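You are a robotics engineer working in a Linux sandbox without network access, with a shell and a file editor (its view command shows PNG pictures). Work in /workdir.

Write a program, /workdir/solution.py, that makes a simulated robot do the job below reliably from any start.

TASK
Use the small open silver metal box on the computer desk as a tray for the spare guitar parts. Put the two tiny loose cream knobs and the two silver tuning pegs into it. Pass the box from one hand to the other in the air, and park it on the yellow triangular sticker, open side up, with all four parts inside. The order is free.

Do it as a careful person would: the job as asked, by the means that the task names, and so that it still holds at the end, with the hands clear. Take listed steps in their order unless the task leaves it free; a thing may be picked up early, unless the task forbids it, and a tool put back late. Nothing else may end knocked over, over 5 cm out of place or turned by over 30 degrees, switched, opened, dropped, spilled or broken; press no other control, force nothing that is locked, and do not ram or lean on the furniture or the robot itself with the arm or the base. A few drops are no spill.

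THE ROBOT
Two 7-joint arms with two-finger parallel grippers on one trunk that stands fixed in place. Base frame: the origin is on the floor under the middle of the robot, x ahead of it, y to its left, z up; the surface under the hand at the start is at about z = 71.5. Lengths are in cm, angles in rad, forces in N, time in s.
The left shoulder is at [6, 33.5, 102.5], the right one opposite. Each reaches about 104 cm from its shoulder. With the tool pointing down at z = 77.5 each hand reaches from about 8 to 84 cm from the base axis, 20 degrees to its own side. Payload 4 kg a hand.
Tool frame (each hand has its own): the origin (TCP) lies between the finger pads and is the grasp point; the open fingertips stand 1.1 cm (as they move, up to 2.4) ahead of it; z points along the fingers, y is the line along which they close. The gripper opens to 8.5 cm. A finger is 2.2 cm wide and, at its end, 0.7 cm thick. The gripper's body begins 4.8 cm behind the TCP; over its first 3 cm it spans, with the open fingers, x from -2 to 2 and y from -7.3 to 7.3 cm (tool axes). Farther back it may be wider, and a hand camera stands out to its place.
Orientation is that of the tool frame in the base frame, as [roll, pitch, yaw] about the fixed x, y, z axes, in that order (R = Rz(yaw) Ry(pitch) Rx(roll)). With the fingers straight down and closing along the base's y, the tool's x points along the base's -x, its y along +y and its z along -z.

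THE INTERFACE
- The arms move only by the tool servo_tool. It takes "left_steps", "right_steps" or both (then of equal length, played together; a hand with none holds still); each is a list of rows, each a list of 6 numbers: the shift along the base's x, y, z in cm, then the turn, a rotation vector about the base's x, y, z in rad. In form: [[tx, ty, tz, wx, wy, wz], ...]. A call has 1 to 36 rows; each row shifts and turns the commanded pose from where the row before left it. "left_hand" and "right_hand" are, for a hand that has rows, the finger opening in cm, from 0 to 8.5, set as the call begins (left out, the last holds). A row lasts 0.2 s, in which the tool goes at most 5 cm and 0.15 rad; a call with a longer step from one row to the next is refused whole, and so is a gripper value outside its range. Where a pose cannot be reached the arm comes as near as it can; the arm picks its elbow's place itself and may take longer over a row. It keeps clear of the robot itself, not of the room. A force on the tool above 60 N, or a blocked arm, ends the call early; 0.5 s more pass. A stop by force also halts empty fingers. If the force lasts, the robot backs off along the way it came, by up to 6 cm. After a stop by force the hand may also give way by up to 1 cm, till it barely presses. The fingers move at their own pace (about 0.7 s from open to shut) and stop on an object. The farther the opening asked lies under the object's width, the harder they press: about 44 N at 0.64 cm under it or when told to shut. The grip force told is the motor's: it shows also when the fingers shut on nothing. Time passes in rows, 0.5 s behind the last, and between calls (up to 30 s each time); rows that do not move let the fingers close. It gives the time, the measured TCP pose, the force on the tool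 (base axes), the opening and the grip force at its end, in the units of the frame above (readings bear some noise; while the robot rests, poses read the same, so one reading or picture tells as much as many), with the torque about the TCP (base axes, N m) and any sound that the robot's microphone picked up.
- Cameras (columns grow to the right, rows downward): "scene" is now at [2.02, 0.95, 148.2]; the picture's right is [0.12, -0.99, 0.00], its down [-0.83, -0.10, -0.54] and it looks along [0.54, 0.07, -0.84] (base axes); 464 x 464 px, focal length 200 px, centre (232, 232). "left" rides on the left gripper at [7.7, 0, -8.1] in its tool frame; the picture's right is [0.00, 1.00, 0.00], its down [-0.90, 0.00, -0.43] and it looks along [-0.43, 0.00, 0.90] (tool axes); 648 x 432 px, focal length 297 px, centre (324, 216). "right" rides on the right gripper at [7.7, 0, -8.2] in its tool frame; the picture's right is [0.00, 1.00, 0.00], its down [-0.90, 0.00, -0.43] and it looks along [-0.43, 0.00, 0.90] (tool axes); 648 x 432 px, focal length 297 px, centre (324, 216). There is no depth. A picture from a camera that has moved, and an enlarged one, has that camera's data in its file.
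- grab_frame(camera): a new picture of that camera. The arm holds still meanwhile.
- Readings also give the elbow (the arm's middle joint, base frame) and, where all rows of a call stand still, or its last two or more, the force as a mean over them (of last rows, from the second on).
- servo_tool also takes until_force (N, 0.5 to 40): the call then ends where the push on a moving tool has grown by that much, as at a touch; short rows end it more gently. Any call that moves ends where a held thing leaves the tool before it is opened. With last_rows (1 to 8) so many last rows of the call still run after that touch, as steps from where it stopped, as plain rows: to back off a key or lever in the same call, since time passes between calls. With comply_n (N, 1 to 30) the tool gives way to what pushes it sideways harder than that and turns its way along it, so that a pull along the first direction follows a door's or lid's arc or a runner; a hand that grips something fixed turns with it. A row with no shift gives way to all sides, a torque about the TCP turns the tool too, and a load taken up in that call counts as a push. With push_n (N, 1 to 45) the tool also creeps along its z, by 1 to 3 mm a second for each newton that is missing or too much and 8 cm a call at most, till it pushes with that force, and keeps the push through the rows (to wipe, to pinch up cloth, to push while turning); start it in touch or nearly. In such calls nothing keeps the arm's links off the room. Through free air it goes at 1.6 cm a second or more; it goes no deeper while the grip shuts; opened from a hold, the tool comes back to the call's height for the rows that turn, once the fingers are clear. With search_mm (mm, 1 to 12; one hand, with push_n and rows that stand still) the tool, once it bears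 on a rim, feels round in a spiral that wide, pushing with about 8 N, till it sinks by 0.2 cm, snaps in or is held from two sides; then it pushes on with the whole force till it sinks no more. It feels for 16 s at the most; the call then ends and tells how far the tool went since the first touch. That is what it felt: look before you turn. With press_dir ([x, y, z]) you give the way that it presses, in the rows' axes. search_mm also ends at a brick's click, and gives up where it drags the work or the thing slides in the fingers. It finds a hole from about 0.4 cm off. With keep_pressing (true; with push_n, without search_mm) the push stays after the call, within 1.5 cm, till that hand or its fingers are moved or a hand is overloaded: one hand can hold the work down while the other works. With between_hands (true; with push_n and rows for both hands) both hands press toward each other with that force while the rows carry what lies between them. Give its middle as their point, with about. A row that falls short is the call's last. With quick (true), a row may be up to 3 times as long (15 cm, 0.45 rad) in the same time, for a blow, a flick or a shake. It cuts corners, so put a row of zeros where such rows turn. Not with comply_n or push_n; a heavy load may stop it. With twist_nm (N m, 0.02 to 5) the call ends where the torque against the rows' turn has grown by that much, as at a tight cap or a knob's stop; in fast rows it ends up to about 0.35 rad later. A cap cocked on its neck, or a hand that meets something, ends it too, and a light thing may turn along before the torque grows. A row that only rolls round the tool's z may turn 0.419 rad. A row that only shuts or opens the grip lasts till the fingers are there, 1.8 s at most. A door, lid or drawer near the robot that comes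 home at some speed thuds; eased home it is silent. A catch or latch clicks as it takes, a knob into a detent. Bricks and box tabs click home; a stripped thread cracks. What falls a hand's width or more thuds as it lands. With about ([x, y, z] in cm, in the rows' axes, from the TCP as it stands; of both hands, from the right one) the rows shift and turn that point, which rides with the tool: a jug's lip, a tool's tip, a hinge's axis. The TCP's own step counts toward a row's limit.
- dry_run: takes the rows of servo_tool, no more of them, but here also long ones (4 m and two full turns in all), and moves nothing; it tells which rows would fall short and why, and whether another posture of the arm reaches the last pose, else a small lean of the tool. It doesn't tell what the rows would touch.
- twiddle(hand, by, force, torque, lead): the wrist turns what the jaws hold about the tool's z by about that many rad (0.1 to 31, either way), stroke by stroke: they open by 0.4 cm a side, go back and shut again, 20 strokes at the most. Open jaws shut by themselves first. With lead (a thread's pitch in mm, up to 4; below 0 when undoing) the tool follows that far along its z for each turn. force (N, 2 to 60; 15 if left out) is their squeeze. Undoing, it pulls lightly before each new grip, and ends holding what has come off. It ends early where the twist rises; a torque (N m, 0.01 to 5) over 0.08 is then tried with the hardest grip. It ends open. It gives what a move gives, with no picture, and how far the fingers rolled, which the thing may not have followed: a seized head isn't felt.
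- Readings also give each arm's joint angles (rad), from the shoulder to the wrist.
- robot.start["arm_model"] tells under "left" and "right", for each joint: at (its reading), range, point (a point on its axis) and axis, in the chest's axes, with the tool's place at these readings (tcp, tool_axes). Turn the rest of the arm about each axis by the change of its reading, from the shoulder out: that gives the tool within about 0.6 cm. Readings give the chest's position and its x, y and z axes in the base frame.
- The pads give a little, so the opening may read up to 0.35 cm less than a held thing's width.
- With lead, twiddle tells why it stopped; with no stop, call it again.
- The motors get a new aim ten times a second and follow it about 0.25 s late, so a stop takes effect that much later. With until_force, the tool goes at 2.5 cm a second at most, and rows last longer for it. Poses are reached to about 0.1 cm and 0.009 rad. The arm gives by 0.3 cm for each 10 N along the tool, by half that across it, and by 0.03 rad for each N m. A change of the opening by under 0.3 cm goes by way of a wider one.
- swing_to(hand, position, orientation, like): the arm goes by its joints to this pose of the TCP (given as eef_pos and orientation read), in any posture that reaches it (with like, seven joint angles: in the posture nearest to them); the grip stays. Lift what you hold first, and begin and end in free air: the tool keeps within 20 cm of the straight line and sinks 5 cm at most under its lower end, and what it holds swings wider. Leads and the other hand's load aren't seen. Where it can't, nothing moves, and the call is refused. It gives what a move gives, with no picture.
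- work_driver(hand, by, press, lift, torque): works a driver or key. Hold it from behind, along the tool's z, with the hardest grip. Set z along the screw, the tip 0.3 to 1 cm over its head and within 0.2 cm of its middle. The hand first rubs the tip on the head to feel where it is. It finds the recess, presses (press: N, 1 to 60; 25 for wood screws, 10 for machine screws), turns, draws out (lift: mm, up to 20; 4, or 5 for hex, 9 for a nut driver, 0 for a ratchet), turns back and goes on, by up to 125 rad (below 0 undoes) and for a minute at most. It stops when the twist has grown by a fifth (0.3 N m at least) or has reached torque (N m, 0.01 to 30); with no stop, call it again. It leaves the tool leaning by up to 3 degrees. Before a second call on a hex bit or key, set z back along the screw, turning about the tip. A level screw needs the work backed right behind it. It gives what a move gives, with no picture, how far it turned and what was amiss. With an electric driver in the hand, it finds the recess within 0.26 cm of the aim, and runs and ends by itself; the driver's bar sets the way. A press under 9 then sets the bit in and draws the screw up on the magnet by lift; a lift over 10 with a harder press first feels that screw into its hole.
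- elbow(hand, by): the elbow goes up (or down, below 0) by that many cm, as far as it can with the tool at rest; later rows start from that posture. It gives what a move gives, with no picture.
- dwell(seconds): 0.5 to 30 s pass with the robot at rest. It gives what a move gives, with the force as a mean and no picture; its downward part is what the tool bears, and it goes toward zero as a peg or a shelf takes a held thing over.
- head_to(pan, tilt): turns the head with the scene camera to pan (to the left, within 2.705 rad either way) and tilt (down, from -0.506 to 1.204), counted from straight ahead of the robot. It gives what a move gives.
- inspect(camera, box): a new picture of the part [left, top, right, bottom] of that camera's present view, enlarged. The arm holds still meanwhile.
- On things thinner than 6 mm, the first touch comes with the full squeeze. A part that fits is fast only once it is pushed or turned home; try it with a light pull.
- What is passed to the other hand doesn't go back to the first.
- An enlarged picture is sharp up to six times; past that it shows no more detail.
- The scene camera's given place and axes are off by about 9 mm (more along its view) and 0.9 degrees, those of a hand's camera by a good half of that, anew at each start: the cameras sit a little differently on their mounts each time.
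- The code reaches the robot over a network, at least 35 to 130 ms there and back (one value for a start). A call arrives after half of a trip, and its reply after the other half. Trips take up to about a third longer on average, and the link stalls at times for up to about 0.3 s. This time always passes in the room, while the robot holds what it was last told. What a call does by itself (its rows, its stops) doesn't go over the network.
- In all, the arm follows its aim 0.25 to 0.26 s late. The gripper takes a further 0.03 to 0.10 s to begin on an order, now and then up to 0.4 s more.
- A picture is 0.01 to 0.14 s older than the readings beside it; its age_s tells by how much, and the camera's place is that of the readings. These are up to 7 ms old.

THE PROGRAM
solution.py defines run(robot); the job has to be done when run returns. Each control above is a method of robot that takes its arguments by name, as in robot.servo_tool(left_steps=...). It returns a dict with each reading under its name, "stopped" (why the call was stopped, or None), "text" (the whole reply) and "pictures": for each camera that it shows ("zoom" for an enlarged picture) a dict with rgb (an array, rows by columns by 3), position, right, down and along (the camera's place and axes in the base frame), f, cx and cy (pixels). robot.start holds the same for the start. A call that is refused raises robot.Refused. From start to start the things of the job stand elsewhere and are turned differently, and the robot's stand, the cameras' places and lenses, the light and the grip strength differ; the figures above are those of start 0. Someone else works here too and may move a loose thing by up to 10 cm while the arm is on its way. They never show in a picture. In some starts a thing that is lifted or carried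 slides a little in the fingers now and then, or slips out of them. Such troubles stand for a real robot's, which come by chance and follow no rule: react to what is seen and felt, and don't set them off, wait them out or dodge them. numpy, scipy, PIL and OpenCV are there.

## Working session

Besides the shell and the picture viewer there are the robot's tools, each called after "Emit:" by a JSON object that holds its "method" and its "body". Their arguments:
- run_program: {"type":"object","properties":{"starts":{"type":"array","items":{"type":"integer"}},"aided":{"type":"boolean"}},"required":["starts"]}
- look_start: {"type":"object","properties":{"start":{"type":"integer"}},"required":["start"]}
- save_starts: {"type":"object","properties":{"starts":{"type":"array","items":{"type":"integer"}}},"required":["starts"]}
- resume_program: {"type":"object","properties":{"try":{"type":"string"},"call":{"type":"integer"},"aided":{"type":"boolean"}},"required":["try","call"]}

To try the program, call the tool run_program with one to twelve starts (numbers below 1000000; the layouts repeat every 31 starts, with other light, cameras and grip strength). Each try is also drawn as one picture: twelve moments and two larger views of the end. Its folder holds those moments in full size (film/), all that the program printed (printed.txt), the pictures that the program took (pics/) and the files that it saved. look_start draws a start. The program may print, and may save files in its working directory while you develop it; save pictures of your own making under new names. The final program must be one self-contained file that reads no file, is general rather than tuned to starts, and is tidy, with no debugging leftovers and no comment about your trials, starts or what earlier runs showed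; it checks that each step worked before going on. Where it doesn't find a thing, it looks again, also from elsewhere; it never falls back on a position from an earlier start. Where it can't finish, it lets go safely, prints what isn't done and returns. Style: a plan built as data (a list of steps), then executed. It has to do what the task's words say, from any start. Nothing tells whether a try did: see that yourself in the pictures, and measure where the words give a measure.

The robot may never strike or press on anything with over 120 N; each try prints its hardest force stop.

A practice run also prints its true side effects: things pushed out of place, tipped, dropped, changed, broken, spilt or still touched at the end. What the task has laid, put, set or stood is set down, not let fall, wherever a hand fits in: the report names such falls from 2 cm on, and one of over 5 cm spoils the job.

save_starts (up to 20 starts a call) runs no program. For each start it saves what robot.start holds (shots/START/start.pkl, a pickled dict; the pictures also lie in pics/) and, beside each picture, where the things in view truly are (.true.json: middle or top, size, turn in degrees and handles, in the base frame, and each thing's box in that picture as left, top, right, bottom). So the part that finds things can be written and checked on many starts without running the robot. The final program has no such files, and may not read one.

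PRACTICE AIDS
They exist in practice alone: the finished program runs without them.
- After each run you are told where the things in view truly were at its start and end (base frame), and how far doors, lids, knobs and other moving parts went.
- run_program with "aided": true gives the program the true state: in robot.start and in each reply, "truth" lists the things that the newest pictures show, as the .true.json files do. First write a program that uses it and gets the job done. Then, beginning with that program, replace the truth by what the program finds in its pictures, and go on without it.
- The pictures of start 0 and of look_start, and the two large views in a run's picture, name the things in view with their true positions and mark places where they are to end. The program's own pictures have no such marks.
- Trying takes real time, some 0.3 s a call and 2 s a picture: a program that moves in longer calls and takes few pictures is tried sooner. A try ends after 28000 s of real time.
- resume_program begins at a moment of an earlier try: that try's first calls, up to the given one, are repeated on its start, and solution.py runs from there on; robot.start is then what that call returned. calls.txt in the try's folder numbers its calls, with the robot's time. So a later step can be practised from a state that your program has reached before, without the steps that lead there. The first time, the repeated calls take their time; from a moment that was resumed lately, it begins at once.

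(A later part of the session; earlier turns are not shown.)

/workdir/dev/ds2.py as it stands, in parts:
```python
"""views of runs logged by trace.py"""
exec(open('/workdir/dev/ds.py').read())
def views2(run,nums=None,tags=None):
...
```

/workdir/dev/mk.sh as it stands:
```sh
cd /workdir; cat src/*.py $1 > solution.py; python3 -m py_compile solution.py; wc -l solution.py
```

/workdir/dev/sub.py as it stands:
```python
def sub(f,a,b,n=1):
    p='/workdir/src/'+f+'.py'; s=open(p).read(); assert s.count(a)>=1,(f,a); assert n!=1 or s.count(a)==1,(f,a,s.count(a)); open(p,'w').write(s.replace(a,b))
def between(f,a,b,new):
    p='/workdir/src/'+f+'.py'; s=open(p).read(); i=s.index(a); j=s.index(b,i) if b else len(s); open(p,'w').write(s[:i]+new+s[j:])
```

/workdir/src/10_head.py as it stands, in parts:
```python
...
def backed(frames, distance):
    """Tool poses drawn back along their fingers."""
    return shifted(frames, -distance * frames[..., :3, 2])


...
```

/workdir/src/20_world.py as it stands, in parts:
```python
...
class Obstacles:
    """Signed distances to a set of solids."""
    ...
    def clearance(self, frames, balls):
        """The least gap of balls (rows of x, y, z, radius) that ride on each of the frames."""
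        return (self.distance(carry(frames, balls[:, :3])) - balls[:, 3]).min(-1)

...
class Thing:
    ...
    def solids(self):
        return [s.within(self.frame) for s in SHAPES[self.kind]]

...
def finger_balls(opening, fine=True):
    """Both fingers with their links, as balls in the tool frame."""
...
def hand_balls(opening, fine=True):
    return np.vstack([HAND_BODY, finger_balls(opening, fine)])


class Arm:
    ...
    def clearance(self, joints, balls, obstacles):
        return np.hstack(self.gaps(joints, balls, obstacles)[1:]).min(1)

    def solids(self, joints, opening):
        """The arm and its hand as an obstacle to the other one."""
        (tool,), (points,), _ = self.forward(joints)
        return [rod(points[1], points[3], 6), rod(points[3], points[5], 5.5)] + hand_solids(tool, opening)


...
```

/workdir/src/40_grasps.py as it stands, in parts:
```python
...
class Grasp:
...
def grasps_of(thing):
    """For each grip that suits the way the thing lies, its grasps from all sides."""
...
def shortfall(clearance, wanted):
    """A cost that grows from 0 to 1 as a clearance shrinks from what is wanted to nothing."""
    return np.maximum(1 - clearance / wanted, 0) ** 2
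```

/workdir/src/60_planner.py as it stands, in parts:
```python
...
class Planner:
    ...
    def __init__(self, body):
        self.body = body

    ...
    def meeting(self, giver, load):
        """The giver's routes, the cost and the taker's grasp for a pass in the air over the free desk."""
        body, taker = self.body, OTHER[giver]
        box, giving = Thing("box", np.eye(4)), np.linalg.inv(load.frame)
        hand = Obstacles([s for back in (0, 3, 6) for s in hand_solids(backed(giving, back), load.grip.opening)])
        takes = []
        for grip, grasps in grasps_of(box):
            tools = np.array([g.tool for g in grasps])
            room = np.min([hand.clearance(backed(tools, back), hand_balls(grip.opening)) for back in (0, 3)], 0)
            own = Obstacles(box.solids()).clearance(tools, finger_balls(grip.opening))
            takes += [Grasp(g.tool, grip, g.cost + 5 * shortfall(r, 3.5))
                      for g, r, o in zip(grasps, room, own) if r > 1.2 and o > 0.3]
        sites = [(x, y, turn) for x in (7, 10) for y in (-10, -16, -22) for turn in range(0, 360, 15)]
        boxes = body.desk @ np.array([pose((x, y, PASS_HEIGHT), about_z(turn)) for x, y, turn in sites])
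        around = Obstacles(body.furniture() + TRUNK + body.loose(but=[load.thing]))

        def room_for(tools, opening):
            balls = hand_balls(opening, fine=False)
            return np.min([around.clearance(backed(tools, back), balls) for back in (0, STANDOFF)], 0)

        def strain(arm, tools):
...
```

```bash
cd /workdir && cat src/65_look*; cat dev/fake.py; cat dev/t32.py; cat dev/wd.py
```

```text
# ---------------------------------------------------------------- looking

# Looks: the hand, the target (desk frame), the azimuth and tilt of the fingers, and the camera's distance.
STRIP_LOOKS = [
    ("left", (9, -14, 0), 0, -15, 30), ("left", (8, -18, 0), 45, 5, 26),
    ("left", (8, -32, 0), -10, 25, 28), ("left", (8, -25, 0), -50, 5, 26),
    ("right", (8, -62, 0), 0, 0, 34), ("right", (8, -55, 0), 45, 10, 28),
    ("right", (8, -44, 0), 0, 25, 28), ("right", (8, -50, 0), -40, 5, 26),
]
RISER_LOOKS = [("right", (28, -68, 9), 0, 10, 24), ("right", (29, -73, 10), -30, 15, 22)]
WIDE_LOOKS = [
    ("right", (24, -45, 3), 0, 5, 32), ("right", (10, -75, 0), 0, 20, 28), ("right", (18, -68, 0), -10, 40, 26),
    ("left", (24, -24, 3), 0, 0, 32), ("left", (22, -6, 0), 0, 0, 28), ("left", (9, -38, 0), -30, 30, 24),
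]
OVERVIEWS = [(114, 0.0, 1.0), (120, 0.3, 0.85), (126, -0.3, 0.85)]      # height of the hands, pan and tilt of the head
FOUND = {"box": 0.65, "knob": 0.68, "peg": 0.34}        # the support needed for a thing to count as found
KEPT = {"box": 0.45, "knob": 0.42, "peg": 0.27}         # and for one to count as still there
SEEN_INSIDE = 0.3                                       # and for a part against the box's metal
SEEN_HELD = 0.8                                         # and for the box in a hand


def viewpoint(body, hand, target, azimuth, tilt, distance):
    """A posture that points the hand's camera at a target with nothing between, about as wished."""
    options = list(itertools.product((0, -15, 15, -30, 30, -50, 50, -75, 75), (0, -12, 12, 25, 40), (0, 4, 9, 16)))
    costs = np.array([abs(a) / 15 + abs(t) / 12 + d / 5 for a, t, d in options])
    tools = []
    for a, t, d in options:
        axes = aim(azimuth + a, tilt + t)
        tools.append(pose(target - axes @ (CAMERA[:3, 3] + (distance + d) * CAMERA[:3, 2]), axes))
    tools, obstacles = np.array(tools), body.obstacles(hand)
    eyes = carry(tools, [CAMERA[:3, 3]])
    sight = Obstacles(body.furniture()[1:]).distance(eyes + np.linspace(0, 0.85, 20)[:, None] * (target - eyes))
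    costs += 8 * shortfall(np.maximum(sight.min(1), -0.5), 2.0)
    balls = body.balls(hand) if body.loads[hand] else hand_balls(8.5, fine=False)
    usable = (obstacles.clearance(tools, balls) > 2) & body.arms[hand].reaches(tools)
    for i in np.argsort(costs):
        routes = body.routes(hand, [tools[i]], body.other_arm(hand)) if usable[i] else ()
        if len(routes) and routes.cost.min() < 3:
            return routes.best(body.joints(hand))
    return None


class Eyes:
    """Takes pictures, and keeps what the body knows of the desk and the things true to them."""

    def __init__(self, body):
        self.body = body
        self.mounts = dict.fromkeys(HANDS, np.zeros(6))
        self.woods = dict.fromkeys(HANDS, 0.9)

    # Pictures.

    def screens(self):
        body = self.body
        hands = [s for hand in HANDS for s in hand_solids(body.tool(hand), body.opening(hand))]
        return None if body.desk is None else Obstacles([s.within(body.desk) for s in FURNITURE[1:]] + hands)

    def snap(self, hand, target=None, radius=None):
        """A picture of a hand's camera; an enlarged one where a target is given."""
        body = self.body
        body.held()
        if target is None:
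            picture = body.call("grab_frame", camera=hand)["pictures"][hand]
        else:
            whole = View.of(body.robot.start["pictures"][hand], hand, None)
            whole.told = body.tool(hand) @ CAMERA
            size = np.array(whole.mount(self.mounts[hand]).rgb.shape[1::-1])
            half = size / size[1] * np.clip(radius * whole.scale(target), size[1] / 10, size[1] / 2)
            middle = np.clip(whole.project(target), half, size - half)
            box = np.r_[middle - half, middle + half].round().astype(int).tolist()
            picture = body.call("inspect", camera=hand, box=box)["pictures"]["zoom"]
        view = View.of(picture, hand, self.screens()).mount(self.mounts[hand])
        view.wood = self.woods[hand]
        return view

    def look(self, hand, target, azimuth, tilt, distance):
        """Goes to look at a place in the desk frame. Gives a list of the one view, or of none if it can't be had."""
        body = self.body
        if body.loads[hand]:
            hand = OTHER[hand]
        body.rest(OTHER[hand])
        posture = viewpoint(body, hand, carry(body.desk, target), azimuth, tilt, distance)
        if posture is None:
            return []
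        body.travel(hand, posture)
        body.fingers(hand, 8.5)
        return [self.snap(hand).without(body.held())]

    def looks_at(self, place, distance):
        """Two looks at a place from different sides, by the hand that is nearer."""
        target = carry(np.linalg.inv(self.body.desk), place)
        target = ground([np.clip(target, (4, -80, 0), (32, -4, 0))])[0]
        hand = "left" if target[1] > -32 else "right"
        return [(hand, target, 30, 0, distance), (hand, target, -30, 10, distance)]

    def others(self, thing):
        return [other for other in self.body.things if other is not thing]

    # The desk.

    def find_desk(self):
        body = self.body
        views = [View.of(picture, camera, None) for camera, picture in body.robot.start["pictures"].items()]
        for height, pan, tilt in OVERVIEWS:
            for hand in HANDS:
                body.line(hand, shifted(body.tool(hand), max(height - body.tool(hand)[2, 3], 0) * UP), step=3)
            body.call("head_to", pan=pan, tilt=tilt)
            views += [View.of(body.call("grab_frame", camera="scene")["pictures"]["scene"], "scene", None)]
            views += [self.snap(hand) for hand in HANDS]
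            desk, _ = locate_desk(views, pose((45, 45, DESK_HEIGHT)), *WIDE_SEARCH)
            desk, clearness = locate_desk([view for view in views if view.hand in HANDS], desk, *ROUGH_SEARCH)
            if clearness > 0.35:
                body.desk, body.doubt = desk, 1.5
                for view in views[-2:]:
                    view.screens = self.screens()
                return views[-2:]
        raise Trouble("the desk was not found")

    def survey(self):
        """Finds the desk, sets both hand cameras on its grain, and finds the sticker and the things."""
        body = self.body
        views = self.find_desk() if body.desk is None else []
        for look in STRIP_LOOKS:
            views += self.look(*look)
        heights = []
        for hand in HANDS:
            own = [view for view in views if view.hand == hand]
            self.mounts[hand], height = calibrate(own, body.desk)
            heights.append(height)
            grid = plane_grid(body.desk, (1, 16), (-70, -1), 0, 1.0)
            self.woods[hand] = float(np.nanmedian(mosaic(own, [view.warmth() for view in own], grid)))
            for view in own:
                view.wood = self.woods[hand]
        desk = shifted(body.desk, (np.mean(heights) - body.desk[2, 3]) * UP)
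        for search in (ROUGH_SEARCH, FINE_SEARCH):
            desk, clearness = locate_desk(views, desk, *search)
        if clearness < 0.35:
            raise Trouble("the desk's edges are not where they seemed to be")
        body.desk, body.doubt, body.things = desk, 0.0, []
        self.pick_out("box", views, upright=True)
        riser = [view for look in RISER_LOOKS for view in self.look(*look)]
        for kind, seen in (("knob", riser), ("knob", riser), ("peg", views), ("peg", views)):
            self.pick_out(kind, seen, upright=True)
        looks = iter(WIDE_LOOKS)
        while (sticker := locate_sticker([view.without(body.things) for view in views], desk)) is None:
            look = next(looks, None)
            if look is None:
                raise Trouble("the sticker was not found")
            views += self.look(*look)
        body.sticker = sticker

    # The things.

    def pick_out(self, kind, views, upright=False, zoom=None, near=None):
        """Adds the likeliest new thing of a kind that the views show, and gives it. The hand `zoom` looks closer."""
        body, found = self.body, []
        views = [view.without(body.things) for view in views]
        spots = pale_spots(views, body.desk, kind) if views else ()
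        for spot in [spot for spot in spots if near is None or np.linalg.norm((spot - near)[:2]) < STRAY + 2][:5]:
            closer = []
            if zoom and kind != "box" and views[-1].shows(np.array([spot + UP]))[0]:
                closer = [self.snap(zoom, spot + UP, 4).without(body.things)]
            seeds = resting(kind, spot, RESTS[kind][:1 if upright else None])
            thing, score = fit(views + closer, kind, seeds, 2.0 if kind == "box" else 1.0)
            thing.views = views + closer
            doubts = sum(np.linalg.norm(thing.place - missed.place) < 1 for missed in body.missing(kind))
            found.append((score * 0.9 ** doubts, thing))
            if found[-1][0] > 1.45 * FOUND[kind]:
                break
        score, thing = max(found, key=lambda entry: entry[0], default=(0, None))
        if score < FOUND[kind]:
            return None
        body.things.append(thing)
        return thing

    def pick_out_inside(self, kind, box):
        """Looks into the box for a part that has fallen in, and tells whether there is one."""
        body = self.body
        views = [self.snap(view.hand, box.place + UP, 7).without(self.others(box) + body.stowed(box))
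                 for look in self.looks_at(box.place, 22) for view in self.look(*look)]
        found = [fit(views, kind, resting(kind, carry(box.frame, (x, y, FLOOR)), RESTS[kind]), 1.3)
                 for x in (-3.8, -1.3, 1.3, 3.8) for y in (-1.1, 1.1)]
        part, score = max(found, key=lambda entry: entry[1] * inside(box, entry[0]))
        if score < SEEN_INSIDE or not inside(box, part):
            return False
        body.things.append(part)
        body.stow(part, box)
        return True

    def search(self, kind):
        """Looks for a missing thing round its last places, then all over the desk. Gives None if it lies in the box."""
        body, missed = self.body, self.body.missing(kind)[:2]
        looks = STRIP_LOOKS[4:] + RISER_LOOKS + WIDE_LOOKS + STRIP_LOOKS[:4]
        rounds = [(looks[i:i + 2], None) for i in range(0, len(looks), 2)]
        if missed:
            rounds.sort(key=lambda entry: np.linalg.norm(carry(body.desk, entry[0][0][1]) - missed[0].place))
            rounds = [(self.looks_at(thing.place, 30), thing.place) for thing in missed] + rounds
        for hand in HANDS:
            body.rise(hand, 10)
        for number, (pair, near) in enumerate(rounds):
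            views = [view for look in pair for view in self.look(*look)]
            thing = views and self.pick_out(kind, views, zoom=views[-1].hand, near=near)
            if thing:
                if kind == "box" and missed and thing.frame[:3, 0] @ missed[0].frame[:3, 0] < 0:
                    thing.frame = thing.frame @ pose(axes=about_z(180))
                return thing
            for box in body.known("box") if missed and number == len(missed) else ():
                if np.linalg.norm((missed[0].place - box.place)[:2]) < STRAY and self.pick_out_inside(kind, box):
                    return None
        raise Trouble(f"the {kind} was not found")

    def find(self, kind):
        """The box, or the next part of a kind to be taken; None if that turns out to lie in the box."""
        thing = max(self.body.known(kind), key=lambda thing: thing.place[1], default=None)
        return thing if thing and (thing.views or self.confirm(thing)) else self.search(kind)

    def check(self, hand, thing):
        """Tells whether a thing is still there, and corrects its place or counts it as lost; None if it is hidden."""
        body, kind = self.body, thing.kind
        view = self.snap(hand) if kind == "box" else self.snap(hand, carry(thing.frame, UP), 4)
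        if view.shows(carry(thing.frame, CLOUDS[kind][0][0]) + 0.3 * UP).mean() < 0.3:
            return None
        view = view.without([other for other in self.others(thing) if kind != "box" or not inside(thing, other)])
        seeds = nudges(thing.frame, [0], (0, -8, 8), pivot=carry(thing.frame, UP))
        seen, score = fit([view], kind, list(seeds), 1.2)
        if score < KEPT[kind]:
            body.lose(thing)
            return False
        unmoved = np.linalg.norm(carry(seen.frame, UP) - carry(thing.frame, UP)) < 0.7
        thing.views = (thing.views[-8:] if unmoved else []) + [view]
        thing.frame = fit(thing.views, kind, [seen.frame], 0.3)[0].frame
        return True

    def confirm(self, thing, hand=None):
        """Checks a thing from where a hand is; if that shows too little, from other places."""
        there = self.check(hand, thing) if hand else None
        for look in reversed(self.looks_at(thing.place, 28 if thing.kind == "box" else 22)):
            for view in self.look(*look) if there is None else ():
                there = self.check(view.hand, thing)
        return there is not False

    def check_box_in(self, holder):
        """Corrects the box's place between the pads, where it may have slid or turned, by the other hand's camera."""
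        load, tool = self.body.loads[holder], self.body.tool(holder)
        freedom = {"axes": tool[:3, [0, 2]].T, "spin": tool[:3, 1], "pivot": carry(tool, (0, 0, tip_reach(load.width) - 1))}
        seeds = nudges(tool @ load.frame, [0], range(-28, 29, 7), **freedom)
        seen, score = fit([self.snap(OTHER[holder])], "box", list(seeds), 2.5, **freedom)
        if score > SEEN_HELD:
            load.frame = np.linalg.inv(tool) @ seen.frame
            load.up = load.frame[:3, 2]

    def check_stowed(self, hand, part, box):
        """Looks whether a part lies where it was let go, and keeps the view if it shows that."""
        view = self.snap(hand, carry(part.frame, UP), 4).without(self.body.stowed(box))
        part.views = [view] if fit([view], part.kind, [part.frame], 0.3)[1] > SEEN_INSIDE else []


"""kinematic stand-in: runs the job offline with truth from shots"""
import sys,pickle,time,json,types
import glob
for f in sorted(glob.glob('/workdir/src/[1-6]*.py')): exec(compile(open(f).read(),f,'exec'))
np.set_printoptions(precision=1,suppress=True,linewidth=170)
def truth(s):
    T={}
    for c in['scene','left','right']:
        for t in json.load(open(f'/workdir/shots/{s}/pics/000_{c}.true.json'))['things']: T[(t['name'],tuple(t['centre']))]=t
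    return list(T.values())
def desc(T):
    z=T[:3,2]; return f"az{heading(z):4.0f} t{np.degrees(np.arccos(min(1,-z[2]))):2.0f}{'F' if T[2,0]>.01 else ' '}"
VERB=False
class Robot:
    class Refused(Exception): pass
    def __init__(s,n):
        s.start=pickle.load(open(f'/workdir/shots/{n}/start.pkl','rb')); s.st=dict(s.start); s.T=truth(n); s.arms={h:Arm(s.start,h) for h in HANDS}; s.t=0; s.n=0; s.shut=1.; s.track=[]
    def set(s,h,q):
        T=s.arms[h].forward(q)[0][0]; s.st=dict(s.st); s.n+=1
        s.st.update({h+'_joint angles':list(q),h+'_eef_pos':T[:3,3],h+'_orientation':Rotation.from_matrix(T[:3,:3]).as_euler('xyz'),'stopped':None})
        b=s.body; l=b.loads[h]
        s.hi=max(getattr(s,'hi',0),T[2,3]); s.back=min(getattr(s,'back',99),T[0,3])
        if l: s.track.append((l.thing.kind,carry(np.linalg.inv(b.desk)@T,l.frame[:3,3])))
        if VERB: print(f'   {s.t:5.0f} {h[0]}',carry(np.linalg.inv(b.desk),T[:3,3]),desc(T),q,f'clr{s.arms[h].clearance(q,b.balls(h),b.obstacles(h))[0]:.1f}',l.thing.kind if l else '')
        return s.st
    def swing_to(s,hand,position,orientation,like):
        s.t+=1+2.9*np.abs(np.array(like)-s.st[hand+'_joint angles']).max(); return s.set(hand,np.array(like))
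    def servo_tool(s,**k):
        h='left' if 'left_steps' in k else 'right'; q=np.array(s.st[h+'_joint angles']); T=s.arms[h].forward(q)[0][0]
        for r in k[h+'_steps']:
            T=pose(T[:3,3]+r[:3],Rotation.from_rotvec(r[3:]).as_matrix()@T[:3,:3]); q=s.arms[h].follow(q,T)[0][0]; s.t+=.2
        s.t+=.5; o=s.set(h,q)
        if h+'_hand' in k: o[h+'_width']=k[h+'_hand'] or s.shut
        return o
RealEyes=Eyes
class Eyes(RealEyes):
    def __init__(s,body): RealEyes.__init__(s,body); body.robot.body=body
    def snap(s,hand,*a): return types.SimpleNamespace(hand=hand,without=lambda t:types.SimpleNamespace(hand=hand))
    def survey(s):
        b=s.body; T=b.robot.T; g=lambda n:[t for t in T if t['name']==n]
        m=g('wireless microphone')[0]['centre']; b.desk=pose((m[0]-8.2,m[1]+40.4,71.5))
        for h in HANDS: b.line(h,shifted(b.tool(h),UP*(114-b.tool(h)[2,3])),step=3)
        b.doubt=1.5
        for v in STRIP_LOOKS:
            if not s.look(*v): print('no view',v)
        b.doubt=0
        for v in RISER_LOOKS:
            if not s.look(*v): print('no view',v)
        t=g('open pedal shell')[0]; box=Thing('box',pose((*t['centre'][:2],71.5),about_z(t['yaw']+90)),[1])
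        pegs=[Thing('peg',pose((*t['centre'][:2],71.5),about_z(t['yaw'])),[1]) for t in g('spare tuning peg')]
        knobs=[Thing('knob',b.desk@pose(p),[1]) for p in[(30.3,-74.4,9.9),(29.8,-76.1,9.9)]]
        b.things=[box]+pegs+knobs; t=g('triangle sticker')[0]; b.sticker=np.array([*t['centre'][:2],71.5])-1.5*about_z(t['yaw'])[:,1]
        print(f'  survey t{b.robot.t:.0f} cpu{time.process_time()-T0:.0f}')
    def check(s,h,t): t.views=[1]; return True
    def check_box_in(s,*a): pass
    def check_stowed(s,h,p,b): p.views=[1]
exec(open('/workdir/src/80_job.py').read())
_co=Job.close_on
def co(self,hand,thing,tool,grip):
    self.body.robot.shut=grip.width; print(f'  {hand[0]} takes {thing.kind} w{grip.width} {desc(tool)}',end=';'); _co(self,hand,thing,tool,grip)
Job.close_on=co
_lg=Job.let_go
def lg(self,hand,o):
    t=self.body.loads[hand].thing; _lg(self,hand,o); r=self.body.robot; loc=np.linalg.inv(self.body.desk if t.kind=='box' else self.body.known('box')[0].frame)@t.frame
    tr=np.array([p for k,p in r.track]); r.track=[]; G=Obstacles(CLEAR_GROUND).distance(tr)
    print(f' > {desc(self.body.tool(hand))} {loc[:3,3]} yaw{heading(loc[:3,0]):.0f} lean{lean(loc):.0f} away{G.mean():.1f}/{G.max():.1f} t{r.t:.0f} n{r.n} cpu{time.process_time()-T0:.0f}',flush=True)
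Job.let_go=lg
_p=print
def print(*a,**k):
    if a and str(a[0]).startswith('the box stands'): return
    _p(*a,**k)
if __name__=='__main__':
    VERB='-v' in sys.argv
    for n in[int(a) for a in sys.argv[1:] if a!='-v']:
        T0=time.process_time(); print('start',n); r=Robot(n); run(r); print(f'  END {n} t{r.t:.0f} hi{r.hi:.0f} back{r.back:.0f} cpu{time.process_time()-T0:.0f}')
exec(open('wd.py').read())
import cProfile,pstats
j,b,p=world(int(sys.argv[1]))
cProfile.run("r=p.pick(b.things[0],['right'],p.meeting)",'/tmp/prof'); print(desc(r.grasp.tool),r.grasp.grip,r.grasp.cost)
pstats.Stats('/tmp/prof').sort_stats('cumtime').print_stats(14)
exec(open('fake.py').read().split("if __name__")[0])
def world(n):
    r=Robot(n); j=Job(r); b=j.body; T=r.T; g=lambda n:[t for t in T if t['name']==n]
    m=g('wireless microphone')[0]['centre']; b.desk=pose((m[0]-8.2,m[1]+40.4,71.5))
    t=g('open pedal shell')[0]; box=Thing('box',pose((*t['centre'][:2],71.5),about_z(t['yaw']+90)),[1])
    pegs=[Thing('peg',pose((*t['centre'][:2],71.5),about_z(t['yaw'])),[1]) for t in g('spare tuning peg')]
    knobs=[Thing('knob',b.desk@pose(p),[1]) for p in[(30.3,-74.4,9.9),(29.8,-76.1,9.9)]]
    b.things=[box]+pegs+knobs; t=g('triangle sticker')[0]; b.sticker=np.array([*t['centre'][:2],71.5])-1.5*about_z(t['yaw'])[:,1]
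    return j,b,j.planner
def L(b,p): return carry(np.linalg.inv(b.desk),p)
ANY=lambda h,l:(Routes(np.zeros((1,7)),np.zeros((1,7)),np.zeros(1)),0)
def feas(b,p,t,hands=HANDS):
    for g in p.clear_grasps(t):
        ps=[backed(g.tool,8),g.tool]
        for h in hands:
            if b.arms[h].reaches(np.array(ps)).all() and len(b.routes(h,ps)):
                lf=p.lift(t,g)
                if lf and len(b.routes(h,ps+[shifted(g.tool,lf[-1])])): return g
```

```bash
cd /workdir && export OMP_NUM_THREADS=1 && cat > /tmp/e1.py <<'EOF'
import sys; sys.path.insert(0,'/workdir/dev')
from sub import *
f='/workdir/src/60_planner.py'
sub(f,'''    def __init__(self, body):
        self.body = body

    def clear_grasps''','''    def __init__(self, body):
        self.body = body
        self.takes = []     # each grip of the box with its grasps, in the box's frame
        for grip, grasps in grasps_of(Thing("box", np.eye(4))):
            room = INSIDES["box"].clearance(np.array([g.tool for g in grasps]), finger_balls(grip.opening))
            if room.max() > 0.3:
                self.takes.append((grip, list(itertools.compress(grasps, room > 0.3))))

    def clear_grasps''')
sub(f,'''        for grip, grasps in grasps_of(box):
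            tools = np.array([g.tool for g in grasps])
            room = np.min([hand.clearance(backed(tools, back), hand_balls(grip.opening)) for back in (0, 3)], 0)
            own = Obstacles(box.solids()).clearance(tools, finger_balls(grip.opening))
            takes += [Grasp(g.tool, grip, g.cost + 5 * shortfall(r, 3.5))
                      for g, r, o in zip(grasps, room, own) if r > 1.2 and o > 0.3]
''','''        for grip, grasps in self.takes:
            tools = np.array([g.tool for g in grasps])
            room = np.min([hand.clearance(backed(tools, back), hand_balls(grip.opening)) for back in (0, 3)], 0)
            takes += [Grasp(g.tool, grip, g.cost + 5 * shortfall(r, 3.5)) for g, r in zip(grasps, room) if r > 1.2]
''')
EOF
python3 /tmp/e1.py; cd dev; (python3 fake.py 20 4 > /tmp/f1.txt 2>&1 &) ; python3 fake.py 1 3 > /tmp/f2.txt 2>&1; sleep 20; cat /tmp/f1.txt /tmp/f2.txt
```

```text
start 20
  survey t54 cpu4
  r takes box w6.6 az  51 t28 ;  l takes box w6.6 az-135 t20 ; > az  45 t28  [ 10. -16.   6.] yaw45 lean0 away4.6/7.6 t96 n41 cpu10
 > az  62 t20  [ 8.6 -6.5 -1. ] yaw-118 lean0 away2.9/5.0 t126 n53 cpu14
  r takes knob w1.1 az -70 t48 ; > az  62 t40  [-3.9 -0.   0.5] yaw-110 lean8 away6.3/18.2 t170 n78 cpu26
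  r takes knob w1.1 az -40 t35 ; > az  62 t35  [-1.8 -0.   0.5] yaw-140 lean0 away5.5/10.3 t222 n109 cpu38
  l takes peg w0.6 az   0 t 0 ; > az -38 t 0  [3.3 0.  0.5] yaw-77 lean0 away4.7/7.7 t261 n126 cpu43
  l takes peg w0.6 az-160 t28 ; > az 152 t28  [ 0.9 -0.   0.5] yaw102 lean0 away5.1/8.0 t295 n148 cpu55
  END 20 t323 hi116 back26 cpu55
start 4
  survey t84 cpu6
  r takes box w0.25 az   1 t28 ;  l takes box w6.6 az -75 t28 ; > az  15 t28  [  7. -22.   6.] yaw105 lean0 away5.0/6.2 t119 n53 cpu18
 > az  48 t28  [ 8.8 -4.5 -1. ] yaw-132 lean0 away4.1/5.7 t146 n64 cpu20
  r takes knob w1.1 az -50 t48F; > az -14 t48F [17.2 15.9 -1. ] yaw168 lean0 away10.3/27.7 t194 n86 cpu30
  l takes knob w1.1 az   0 t20 ; > az  48 t20  [-3.9  0.   0.5] yaw-144 lean0 away5.3/7.0 t232 n106 cpu47
  r takes knob w1.1 az -50 t48F; > az  48 t48F [-1.8  0.   1.1] yaw-130 lean0 away8.8/24.5 t297 n133 cpu53
  l takes peg w0.6 az   0 t 0 ; > az-119 t 0  [3.3 0.  0.5] yaw-57 lean0 away4.9/8.0 t332 n150 cpu59
  l takes peg w0.6 az  10 t48 ; > az -42 t48  [0.3 0.  0.5] yaw-64 lean0 away5.3/8.6 t374 n176 cpu68
  END 4 t391 hi122 back26 cpu68
start 1
  survey t68 cpu4
  r takes box w6.6 az-104 t20 ;  l takes box w6.6 az-135 t20 ; > az  45 t20  [  7. -22.   6.] yaw-135 lean0 away3.6/6.0 t105 n35 cpu15
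 > az  61 t20  [ 3.3 -5.7 -1. ] yaw61 lean0 away4.1/5.7 t135 n47 cpu22
  r takes knob w1.1 az -70 t48 ; > az  61 t40  [3.9 0.  0.5] yaw70 lean8 away7.4/19.2 t175 n69 cpu34
  r takes knob w1.1 az -40 t35 ; > az  61 t35  [ 1.8 -0.   0.5] yaw40 lean0 away5.2/13.7 t222 n98 cpu43
  l takes peg w0.6 az   0 t 0 ; > az -23 t 0  [-3.3  0.   0.5] yaw-108 lean0 away5.9/7.6 t258 n115 cpu48
  l takes peg w0.6 az  20 t35 ; > az  91 t35  [-0.6 -0.5  0.5] yaw-90 lean0 away5.6/7.7 t289 n134 cpu62
  END 1 t315 hi115 back26 cpu62
start 3
  survey t53 cpu4
  r takes box w6.6 az  -5 t20 ;  l takes box w6.6 az-135 t20 ; > az  45 t20  [ 10. -16.   6.] yaw-135 lean0 away5.2/6.0 t86 n32 cpu38
 > az  64 t20  [ 4.1 -5.6 -1. ] yaw64 lean0 away3.5/5.4 t114 n43 cpu39
  r takes knob w1.1 az -70 t48 ; > az  64 t40  [3.9 0.  0.5] yaw70 lean8 away5.3/13.9 t161 n70 cpu48
  r takes knob w1.1 az -40 t35 ; > az  64 t35  [ 1.8 -0.   0.5] yaw40 lean0 away4.8/12.9 t209 n99 cpu59
  l takes peg w0.6 az-110 t28 ; > az -71 t40  [-3.8 -0.1  0.9] yaw85 lean12 away4.6/7.6 t251 n121 cpu70
  l takes peg w0.6 az   0 t20 ; > az 154 t20  [-0.6 -0.   0.5] yaw86 lean0 away4.9/7.7 t289 n146 cpu83
  END 3 t308 hi115 back26 cpu84Traceback (most recent call last):
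  File "/tmp/e1.py", line 4, in <module>
    sub(f,'''    def __init__(self, body):
    ~~~^^^^^^^^^^^^^^^^^^^^^^^^^^^^^^^^^^^
            self.body = body
            ^^^^^^^^^^^^^^^^
    ...<8 lines>...
    
    
        def clear_grasps''')
        ^^^^^^^^^^^^^^^^^^^^
  File "/workdir/dev/sub.py", line 2, in sub
    p='/workdir/src/'+f+'.py'; s=open(p).read(); assert s.count(a)>=1,(f,a); assert n!=1 or s.count(a)==1,(f,a,s.count(a)); open(p,'w').write(s.replace(a,b))
                                 ~~~~^^^
FileNotFoundError: [Errno 2] No such file or directory: '/workdir/src//workdir/src/60_planner.py.py'
```

```bash
cd /workdir && export OMP_NUM_THREADS=1 && sed -i "s#f='/workdir/src/60_planner.py'#f='60_planner'#" /tmp/e1.py && python3 /tmp/e1.py && cd dev && python3 fake.py 3 2>&1 | head -3; cd .. && sh dev/mk.sh dev/trace.py
```

```text
start 3
  survey t53 cpu5
  r takes box w6.6 az  -5 t20 ;  l takes box w6.6 az-135 t20 ; > az  45 t20  [ 10. -16.   6.] yaw-135 lean0 away5.2/6.0 t86 n32 cpu41
2110 solution.py
```

Emit:
{"method": "run_program", "body": {"starts": [31,33,36,37,38,39,40,42,43,44,45,51], "aided": true}}

```text
start 31: the program ran to its end; ended at 567 s after 236 calls; force stops 0; side effects: none; picture: runs/009_start31/film.png
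truly, at the start (base frame, cm): open pedal shell middle [46.0, 9.5, 73.3], turned -38.0 degrees; spare tuning peg middle [45.1, 19.9, 73.0], turned -38.0 degrees; spare tuning peg middle [50.0, -9.1, 73.0], turned 115.0 degrees; triangle sticker middle [47.9, 33.6, 71.5], turned -168.0 degrees; wireless microphone middle [48.2, -0.4, 91.1], turned -90.0 degrees; alt key middle [61.1, 21.3, 73.6], slid to -0.0 (shut 0.0, open 0.3); space key middle [61.4, 14.5, 73.5], slid to -0.0 (shut 0.0, open 0.3); function key middle [61.0, 23.6, 73.6], slid to -0.0 (shut 0.0, open 0.3); letter c key middle [63.0, 18.4, 73.7], slid to -0.0 (shut 0.0, open 0.3); letter x key middle [62.9, 20.2, 73.7], slid to -0.0 (shut 0.0, open 0.3); letter v key middle [63.1, 16.6, 73.7], slid to -0.0 (shut 0.0, open 0.3); letter z key middle [62.9, 22.1, 73.7], slid to -0.0 (shut 0.0, open 0.3); control key middle [60.9, 25.9, 73.6], slid to -0.0 (shut 0.0, open 0.3); letter b key middle [63.2, 14.8, 73.7], slid to -0.0 (shut 0.0, open 0.3); shift key middle [62.8, 25.0, 73.7], slid to -0.0 (shut 0.0, open 0.3); letter n key middle [63.2, 13.0, 73.7], slid to -0.0 (shut 0.0, open 0.3)
truly, at the end (base frame, cm): spare guitar knob middle [50.2, 39.1, 72.9], turned 41.0 degrees; open pedal shell middle [47.8, 35.1, 73.4], turned -31.0 degrees; spare guitar knob middle [49.0, 37.1, 72.9], turned 118.0 degrees; spare tuning peg middle [47.4, 35.5, 73.5], turned -54.0 degrees; spare tuning peg middle [46.7, 32.5, 73.5], turned -77.0 degrees; triangle sticker middle [47.9, 33.6, 71.5], turned -168.0 degrees; mug middle [58.0, 60.0, 80.7], turned -90.0 degrees; string packet middle [47.0, 69.0, 76.3], turned -73.0 degrees; control key middle [60.9, 25.9, 73.6], slid to -0.0 (shut 0.0, open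 0.3); function key middle [61.0, 23.6, 73.6], slid to -0.0 (shut 0.0, open 0.3); shift key middle [62.8, 25.0, 73.7], slid to -0.0 (shut 0.0, open 0.3); alt key middle [61.1, 21.3, 73.6], slid to -0.0 (shut 0.0, open 0.3); caps lock key middle [64.6, 25.5, 73.8], slid to -0.0 (shut 0.0, open 0.3); letter z key middle [62.9, 22.1, 73.7], slid to -0.0 (shut 0.0, open 0.3); microphone boom middle [49.1, -23.3, 95.0], turned to -0.0 degrees (shut 0.0, open 40.0); tab key middle [66.4, 25.8, 74.0], slid to -0.0 (shut 0.0, open 0.3)
truly, parts that move: alt key slides from 0 (shut) to 3 (open) mm: -0 at the start, -0 to -0 on the way, -0 at the end; space key slides from 0 (shut) to 3 (open) mm: -0 at the start, -0 to -0 on the way, -0 at the end; function key slides from 0 (shut) to 3 (open) mm: -0 at the start, -0 to -0 on the way, -0 at the end; letter c key slides from 0 (shut) to 3 (open) mm: -0 at the start, -0 to -0 on the way, -0 at the end; letter x key slides from 0 (shut) to 3 (open) mm: -0 at the start, -0 to -0 on the way, -0 at the end; letter v key slides from 0 (shut) to 3 (open) mm: -0 at the start, -0 to -0 on the way, -0 at the end; letter z key slides from 0 (shut) to 3 (open) mm: -0 at the start, -0 to -0 on the way, -0 at the end; control key slides from 0 (shut) to 3 (open) mm: -0 at the start, -0 to -0 on the way, -0 at the end
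trouble in 'put the second knob into the box': the knob slipped out of the right hand
trouble in 'put the first peg into the box': the peg is no longer where it was seen
trouble in 'put the second peg into the box': the peg slipped out of the left hand
trouble in 'put the second peg into the box': the left hand fell short of its aim (stopped in row 1 (left hand): the held thing left the tool; the commanded pose is now the measured one)
the box stands on the sticker with all four parts in it
cpu 237 sim 565.4

start 33: the program ran to its end; ended at 431 s after 190 calls; force stops 0; side effects: none; picture: runs/009_start33/film.png
truly, at the start (base frame, cm): spare guitar knob middle [70.3, -34.4, 82.3], turned -90.0 degrees; open pedal shell middle [45.6, 8.1, 73.3], turned 148.0 degrees; spare guitar knob middle [69.8, -36.1, 82.3], turned -90.0 degrees; spare tuning peg middle [45.5, 28.6, 73.0], turned -96.0 degrees; spare tuning peg middle [48.6, -16.1, 73.0], turned -92.0 degrees; triangle sticker middle [55.1, 33.2, 71.5], turned -90.0 degrees; microphone boom middle [49.1, -23.3, 95.0], turned to -0.0 degrees (shut 0.0, open 40.0); wireless microphone middle [48.2, -0.4, 91.1], turned -90.0 degrees; square monitor screen middle [76.4, -32.3, 100.8], turned to -0.1 degrees (shut -2.0, open 15.0); guitar pick middle [64.7, -23.0, 80.1], turned 10.0 degrees; alt key middle [61.1, 21.3, 73.6], slid to -0.0 (shut 0.0, open 0.3); function key middle [61.0, 23.6, 73.6], slid to -0.0 (shut 0.0, open 0.3); headphones middle [80.2, -27.2, 108.7], turned -126.0 degrees; microphone stand middle [48.0, -39.7, 88.7], turned -90.0 degrees; control key middle [60.9, 25.9, 73.6], slid to -0.0 (shut 0.0, open 0.3); letter x key middle [62.9, 20.2, 73.7], slid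 to -0.0 (shut 0.0, open 0.3)
truly, at the end (base frame, cm): spare guitar knob middle [57.7, 35.9, 72.9], turned 15.0 degrees; open pedal shell middle [54.1, 33.5, 73.4], turned 125.0 degrees; spare guitar knob middle [55.7, 34.6, 72.9], turned -13.0 degrees; spare tuning peg middle [51.1, 30.9, 73.5], turned -70.0 degrees; spare tuning peg middle [53.3, 32.3, 73.5], turned -60.0 degrees; triangle sticker middle [55.1, 33.2, 71.5], turned -90.0 degrees; mug middle [58.0, 60.0, 80.7], turned -90.0 degrees; control key middle [60.9, 25.9, 73.6], slid to -0.0 (shut 0.0, open 0.3); function key middle [61.0, 23.6, 73.6], slid to -0.0 (shut 0.0, open 0.3); shift key middle [62.8, 25.0, 73.7], slid to -0.0 (shut 0.0, open 0.3); caps lock key middle [64.6, 25.5, 73.8], slid to -0.0 (shut 0.0, open 0.3); alt key middle [61.1, 21.3, 73.6], slid to -0.0 (shut 0.0, open 0.3); letter z key middle [62.9, 22.1, 73.7], slid to -0.0 (shut 0.0, open 0.3); tab key middle [66.4, 25.8, 74.0], slid to -0.0 (shut 0.0, open 0.3); letter a key middle [64.7, 23.0, 73.8], slid to -0.0 (shut 0.0, open 0.3); letter x key middle [62.9, 20.2, 73.7], slid to -0.0 (shut 0.0, open 0.3)
truly, parts that move: microphone boom turns from 0 (shut) to 40 (open) degrees: -0 at the start, -0 to -0 on the way, -0 at the end; square monitor screen turns from -2 (shut) to 15 (open) degrees: -0.1 at the start, -0.1 to -0.1 on the way, -0.1 at the end; alt key slides from 0 (shut) to 3 (open) mm: -0 at the start, -0 to -0 on the way, -0 at the end; function key slides from 0 (shut) to 3 (open) mm: -0 at the start, -0 to -0 on the way, -0 at the end; control key slides from 0 (shut) to 3 (open) mm: -0 at the start, -0 to -0 on the way, -0 at the end; letter x key slides from 0 (shut) to 3 (open) mm: -0 at the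 start, -0 to -0 on the way, -0 at the end; square monitor power button slides from 0 (shut) to 2 (open) mm: -0 at the start, -0 to -0 on the way, -0 at the end; letter z key slides from 0 (shut) to 3 (open) mm: -0 at the start, -0 to -0 on the way, -0 at the end
the box stands on the sticker with all four parts in it
cpu 143 sim 426.6

start 36: the program ran to its end; ended at 518 s after 212 calls; force stops 0; side effects: none; picture: runs/009_start36/film.png
truly, at the start (base frame, cm): spare guitar knob middle [70.3, -34.4, 82.3], turned -90.0 degrees; open pedal shell middle [42.6, 0.0, 73.3], turned 2.0 degrees; spare guitar knob middle [69.8, -36.1, 82.3], turned -90.0 degrees; spare tuning peg middle [52.1, 20.0, 73.0], turned 180.0 degrees; spare tuning peg middle [46.7, -12.9, 73.0], turned 26.0 degrees; triangle sticker middle [55.1, 33.2, 71.5], turned -90.0 degrees; microphone boom middle [49.1, -23.3, 95.0], turned to -0.0 degrees (shut 0.0, open 40.0); wireless microphone middle [48.2, -0.4, 91.1], turned -90.0 degrees; guitar pick middle [64.7, -23.0, 80.1], turned 10.0 degrees; square monitor screen middle [76.4, -32.3, 100.8], turned to -0.1 degrees (shut -2.0, open 15.0); microphone stand middle [48.0, -39.7, 88.7], turned -90.0 degrees; guitar pick middle [67.1, -20.1, 80.1], turned -70.0 degrees; square monitor power button middle [66.4, -43.4, 87.1], slid to -0.0 (shut 0.0, open 0.2); headphones middle [80.2, -27.2, 108.7], turned -126.0 degrees; pen cap middle [68.7, -31.8, 80.4], turned -36.0 degrees; guitar pick middle [63.5, -39.8, 80.1], turned -20.0 degrees
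truly, at the end (base frame, cm): spare guitar knob middle [55.9, 36.3, 72.9], turned 33.0 degrees; open pedal shell middle [53.6, 32.9, 73.4], turned 144.0 degrees; spare guitar knob middle [54.7, 34.6, 72.9], turned 7.0 degrees; spare tuning peg middle [52.9, 32.3, 73.5], turned -32.0 degrees; spare tuning peg middle [51.7, 30.5, 73.5], turned 156.0 degrees; triangle sticker middle [55.1, 33.2, 71.5], turned -90.0 degrees; control key middle [60.9, 25.9, 73.6], slid to -0.0 (shut 0.0, open 0.3); mug middle [58.0, 60.0, 80.7], turned -90.0 degrees; function key middle [61.0, 23.6, 73.6], slid to -0.0 (shut 0.0, open 0.3); shift key middle [62.8, 25.0, 73.7], slid to -0.0 (shut 0.0, open 0.3); caps lock key middle [64.6, 25.5, 73.8], slid to -0.0 (shut 0.0, open 0.3); alt key middle [61.1, 21.3, 73.6], slid to -0.0 (shut 0.0, open 0.3); letter z key middle [62.9, 22.1, 73.7], slid to -0.0 (shut 0.0, open 0.3); tab key middle [66.4, 25.8, 74.0], slid to -0.0 (shut 0.0, open 0.3); letter a key middle [64.7, 23.0, 73.8], slid to -0.0 (shut 0.0, open 0.3); letter x key middle [62.9, 20.2, 73.7], slid to -0.0 (shut 0.0, open 0.3)
truly, parts that move: microphone boom turns from 0 (shut) to 40 (open) degrees: -0 at the start, -0 to -0 on the way, -0 at the end; square monitor screen turns from -2 (shut) to 15 (open) degrees: -0.1 at the start, -0.1 to -0.1 on the way, -0.1 at the end; square monitor power button slides from 0 (shut) to 2 (open) mm: -0 at the start, -0 to -0 on the way, -0 at the end; alt key slides from 0 (shut) to 3 (open) mm: -0 at the start, -0 to -0 on the way, -0 at the end; space key slides from 0 (shut) to 3 (open) mm: -0 at the start, -0 to -0 on the way, -0 at the end; function key slides from 0 (shut) to 3 (open) mm: -0 at the start, -0 to -0 on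 the way, -0 at the end; control key slides from 0 (shut) to 3 (open) mm: -0 at the start, -0 to -0 on the way, -0 at the end; shift key slides from 0 (shut) to 3 (open) mm: -0 at the start, -0 to -0 on the way, -0 at the end
trouble in 'put the second peg into the box': no way to take the peg
the box stands on the sticker with all four parts in it
cpu 176 sim 515.2

start 37: the program ran to its end; ended at 420 s after 182 calls; force stops 0; side effects: none; picture: runs/009_start37/film.png
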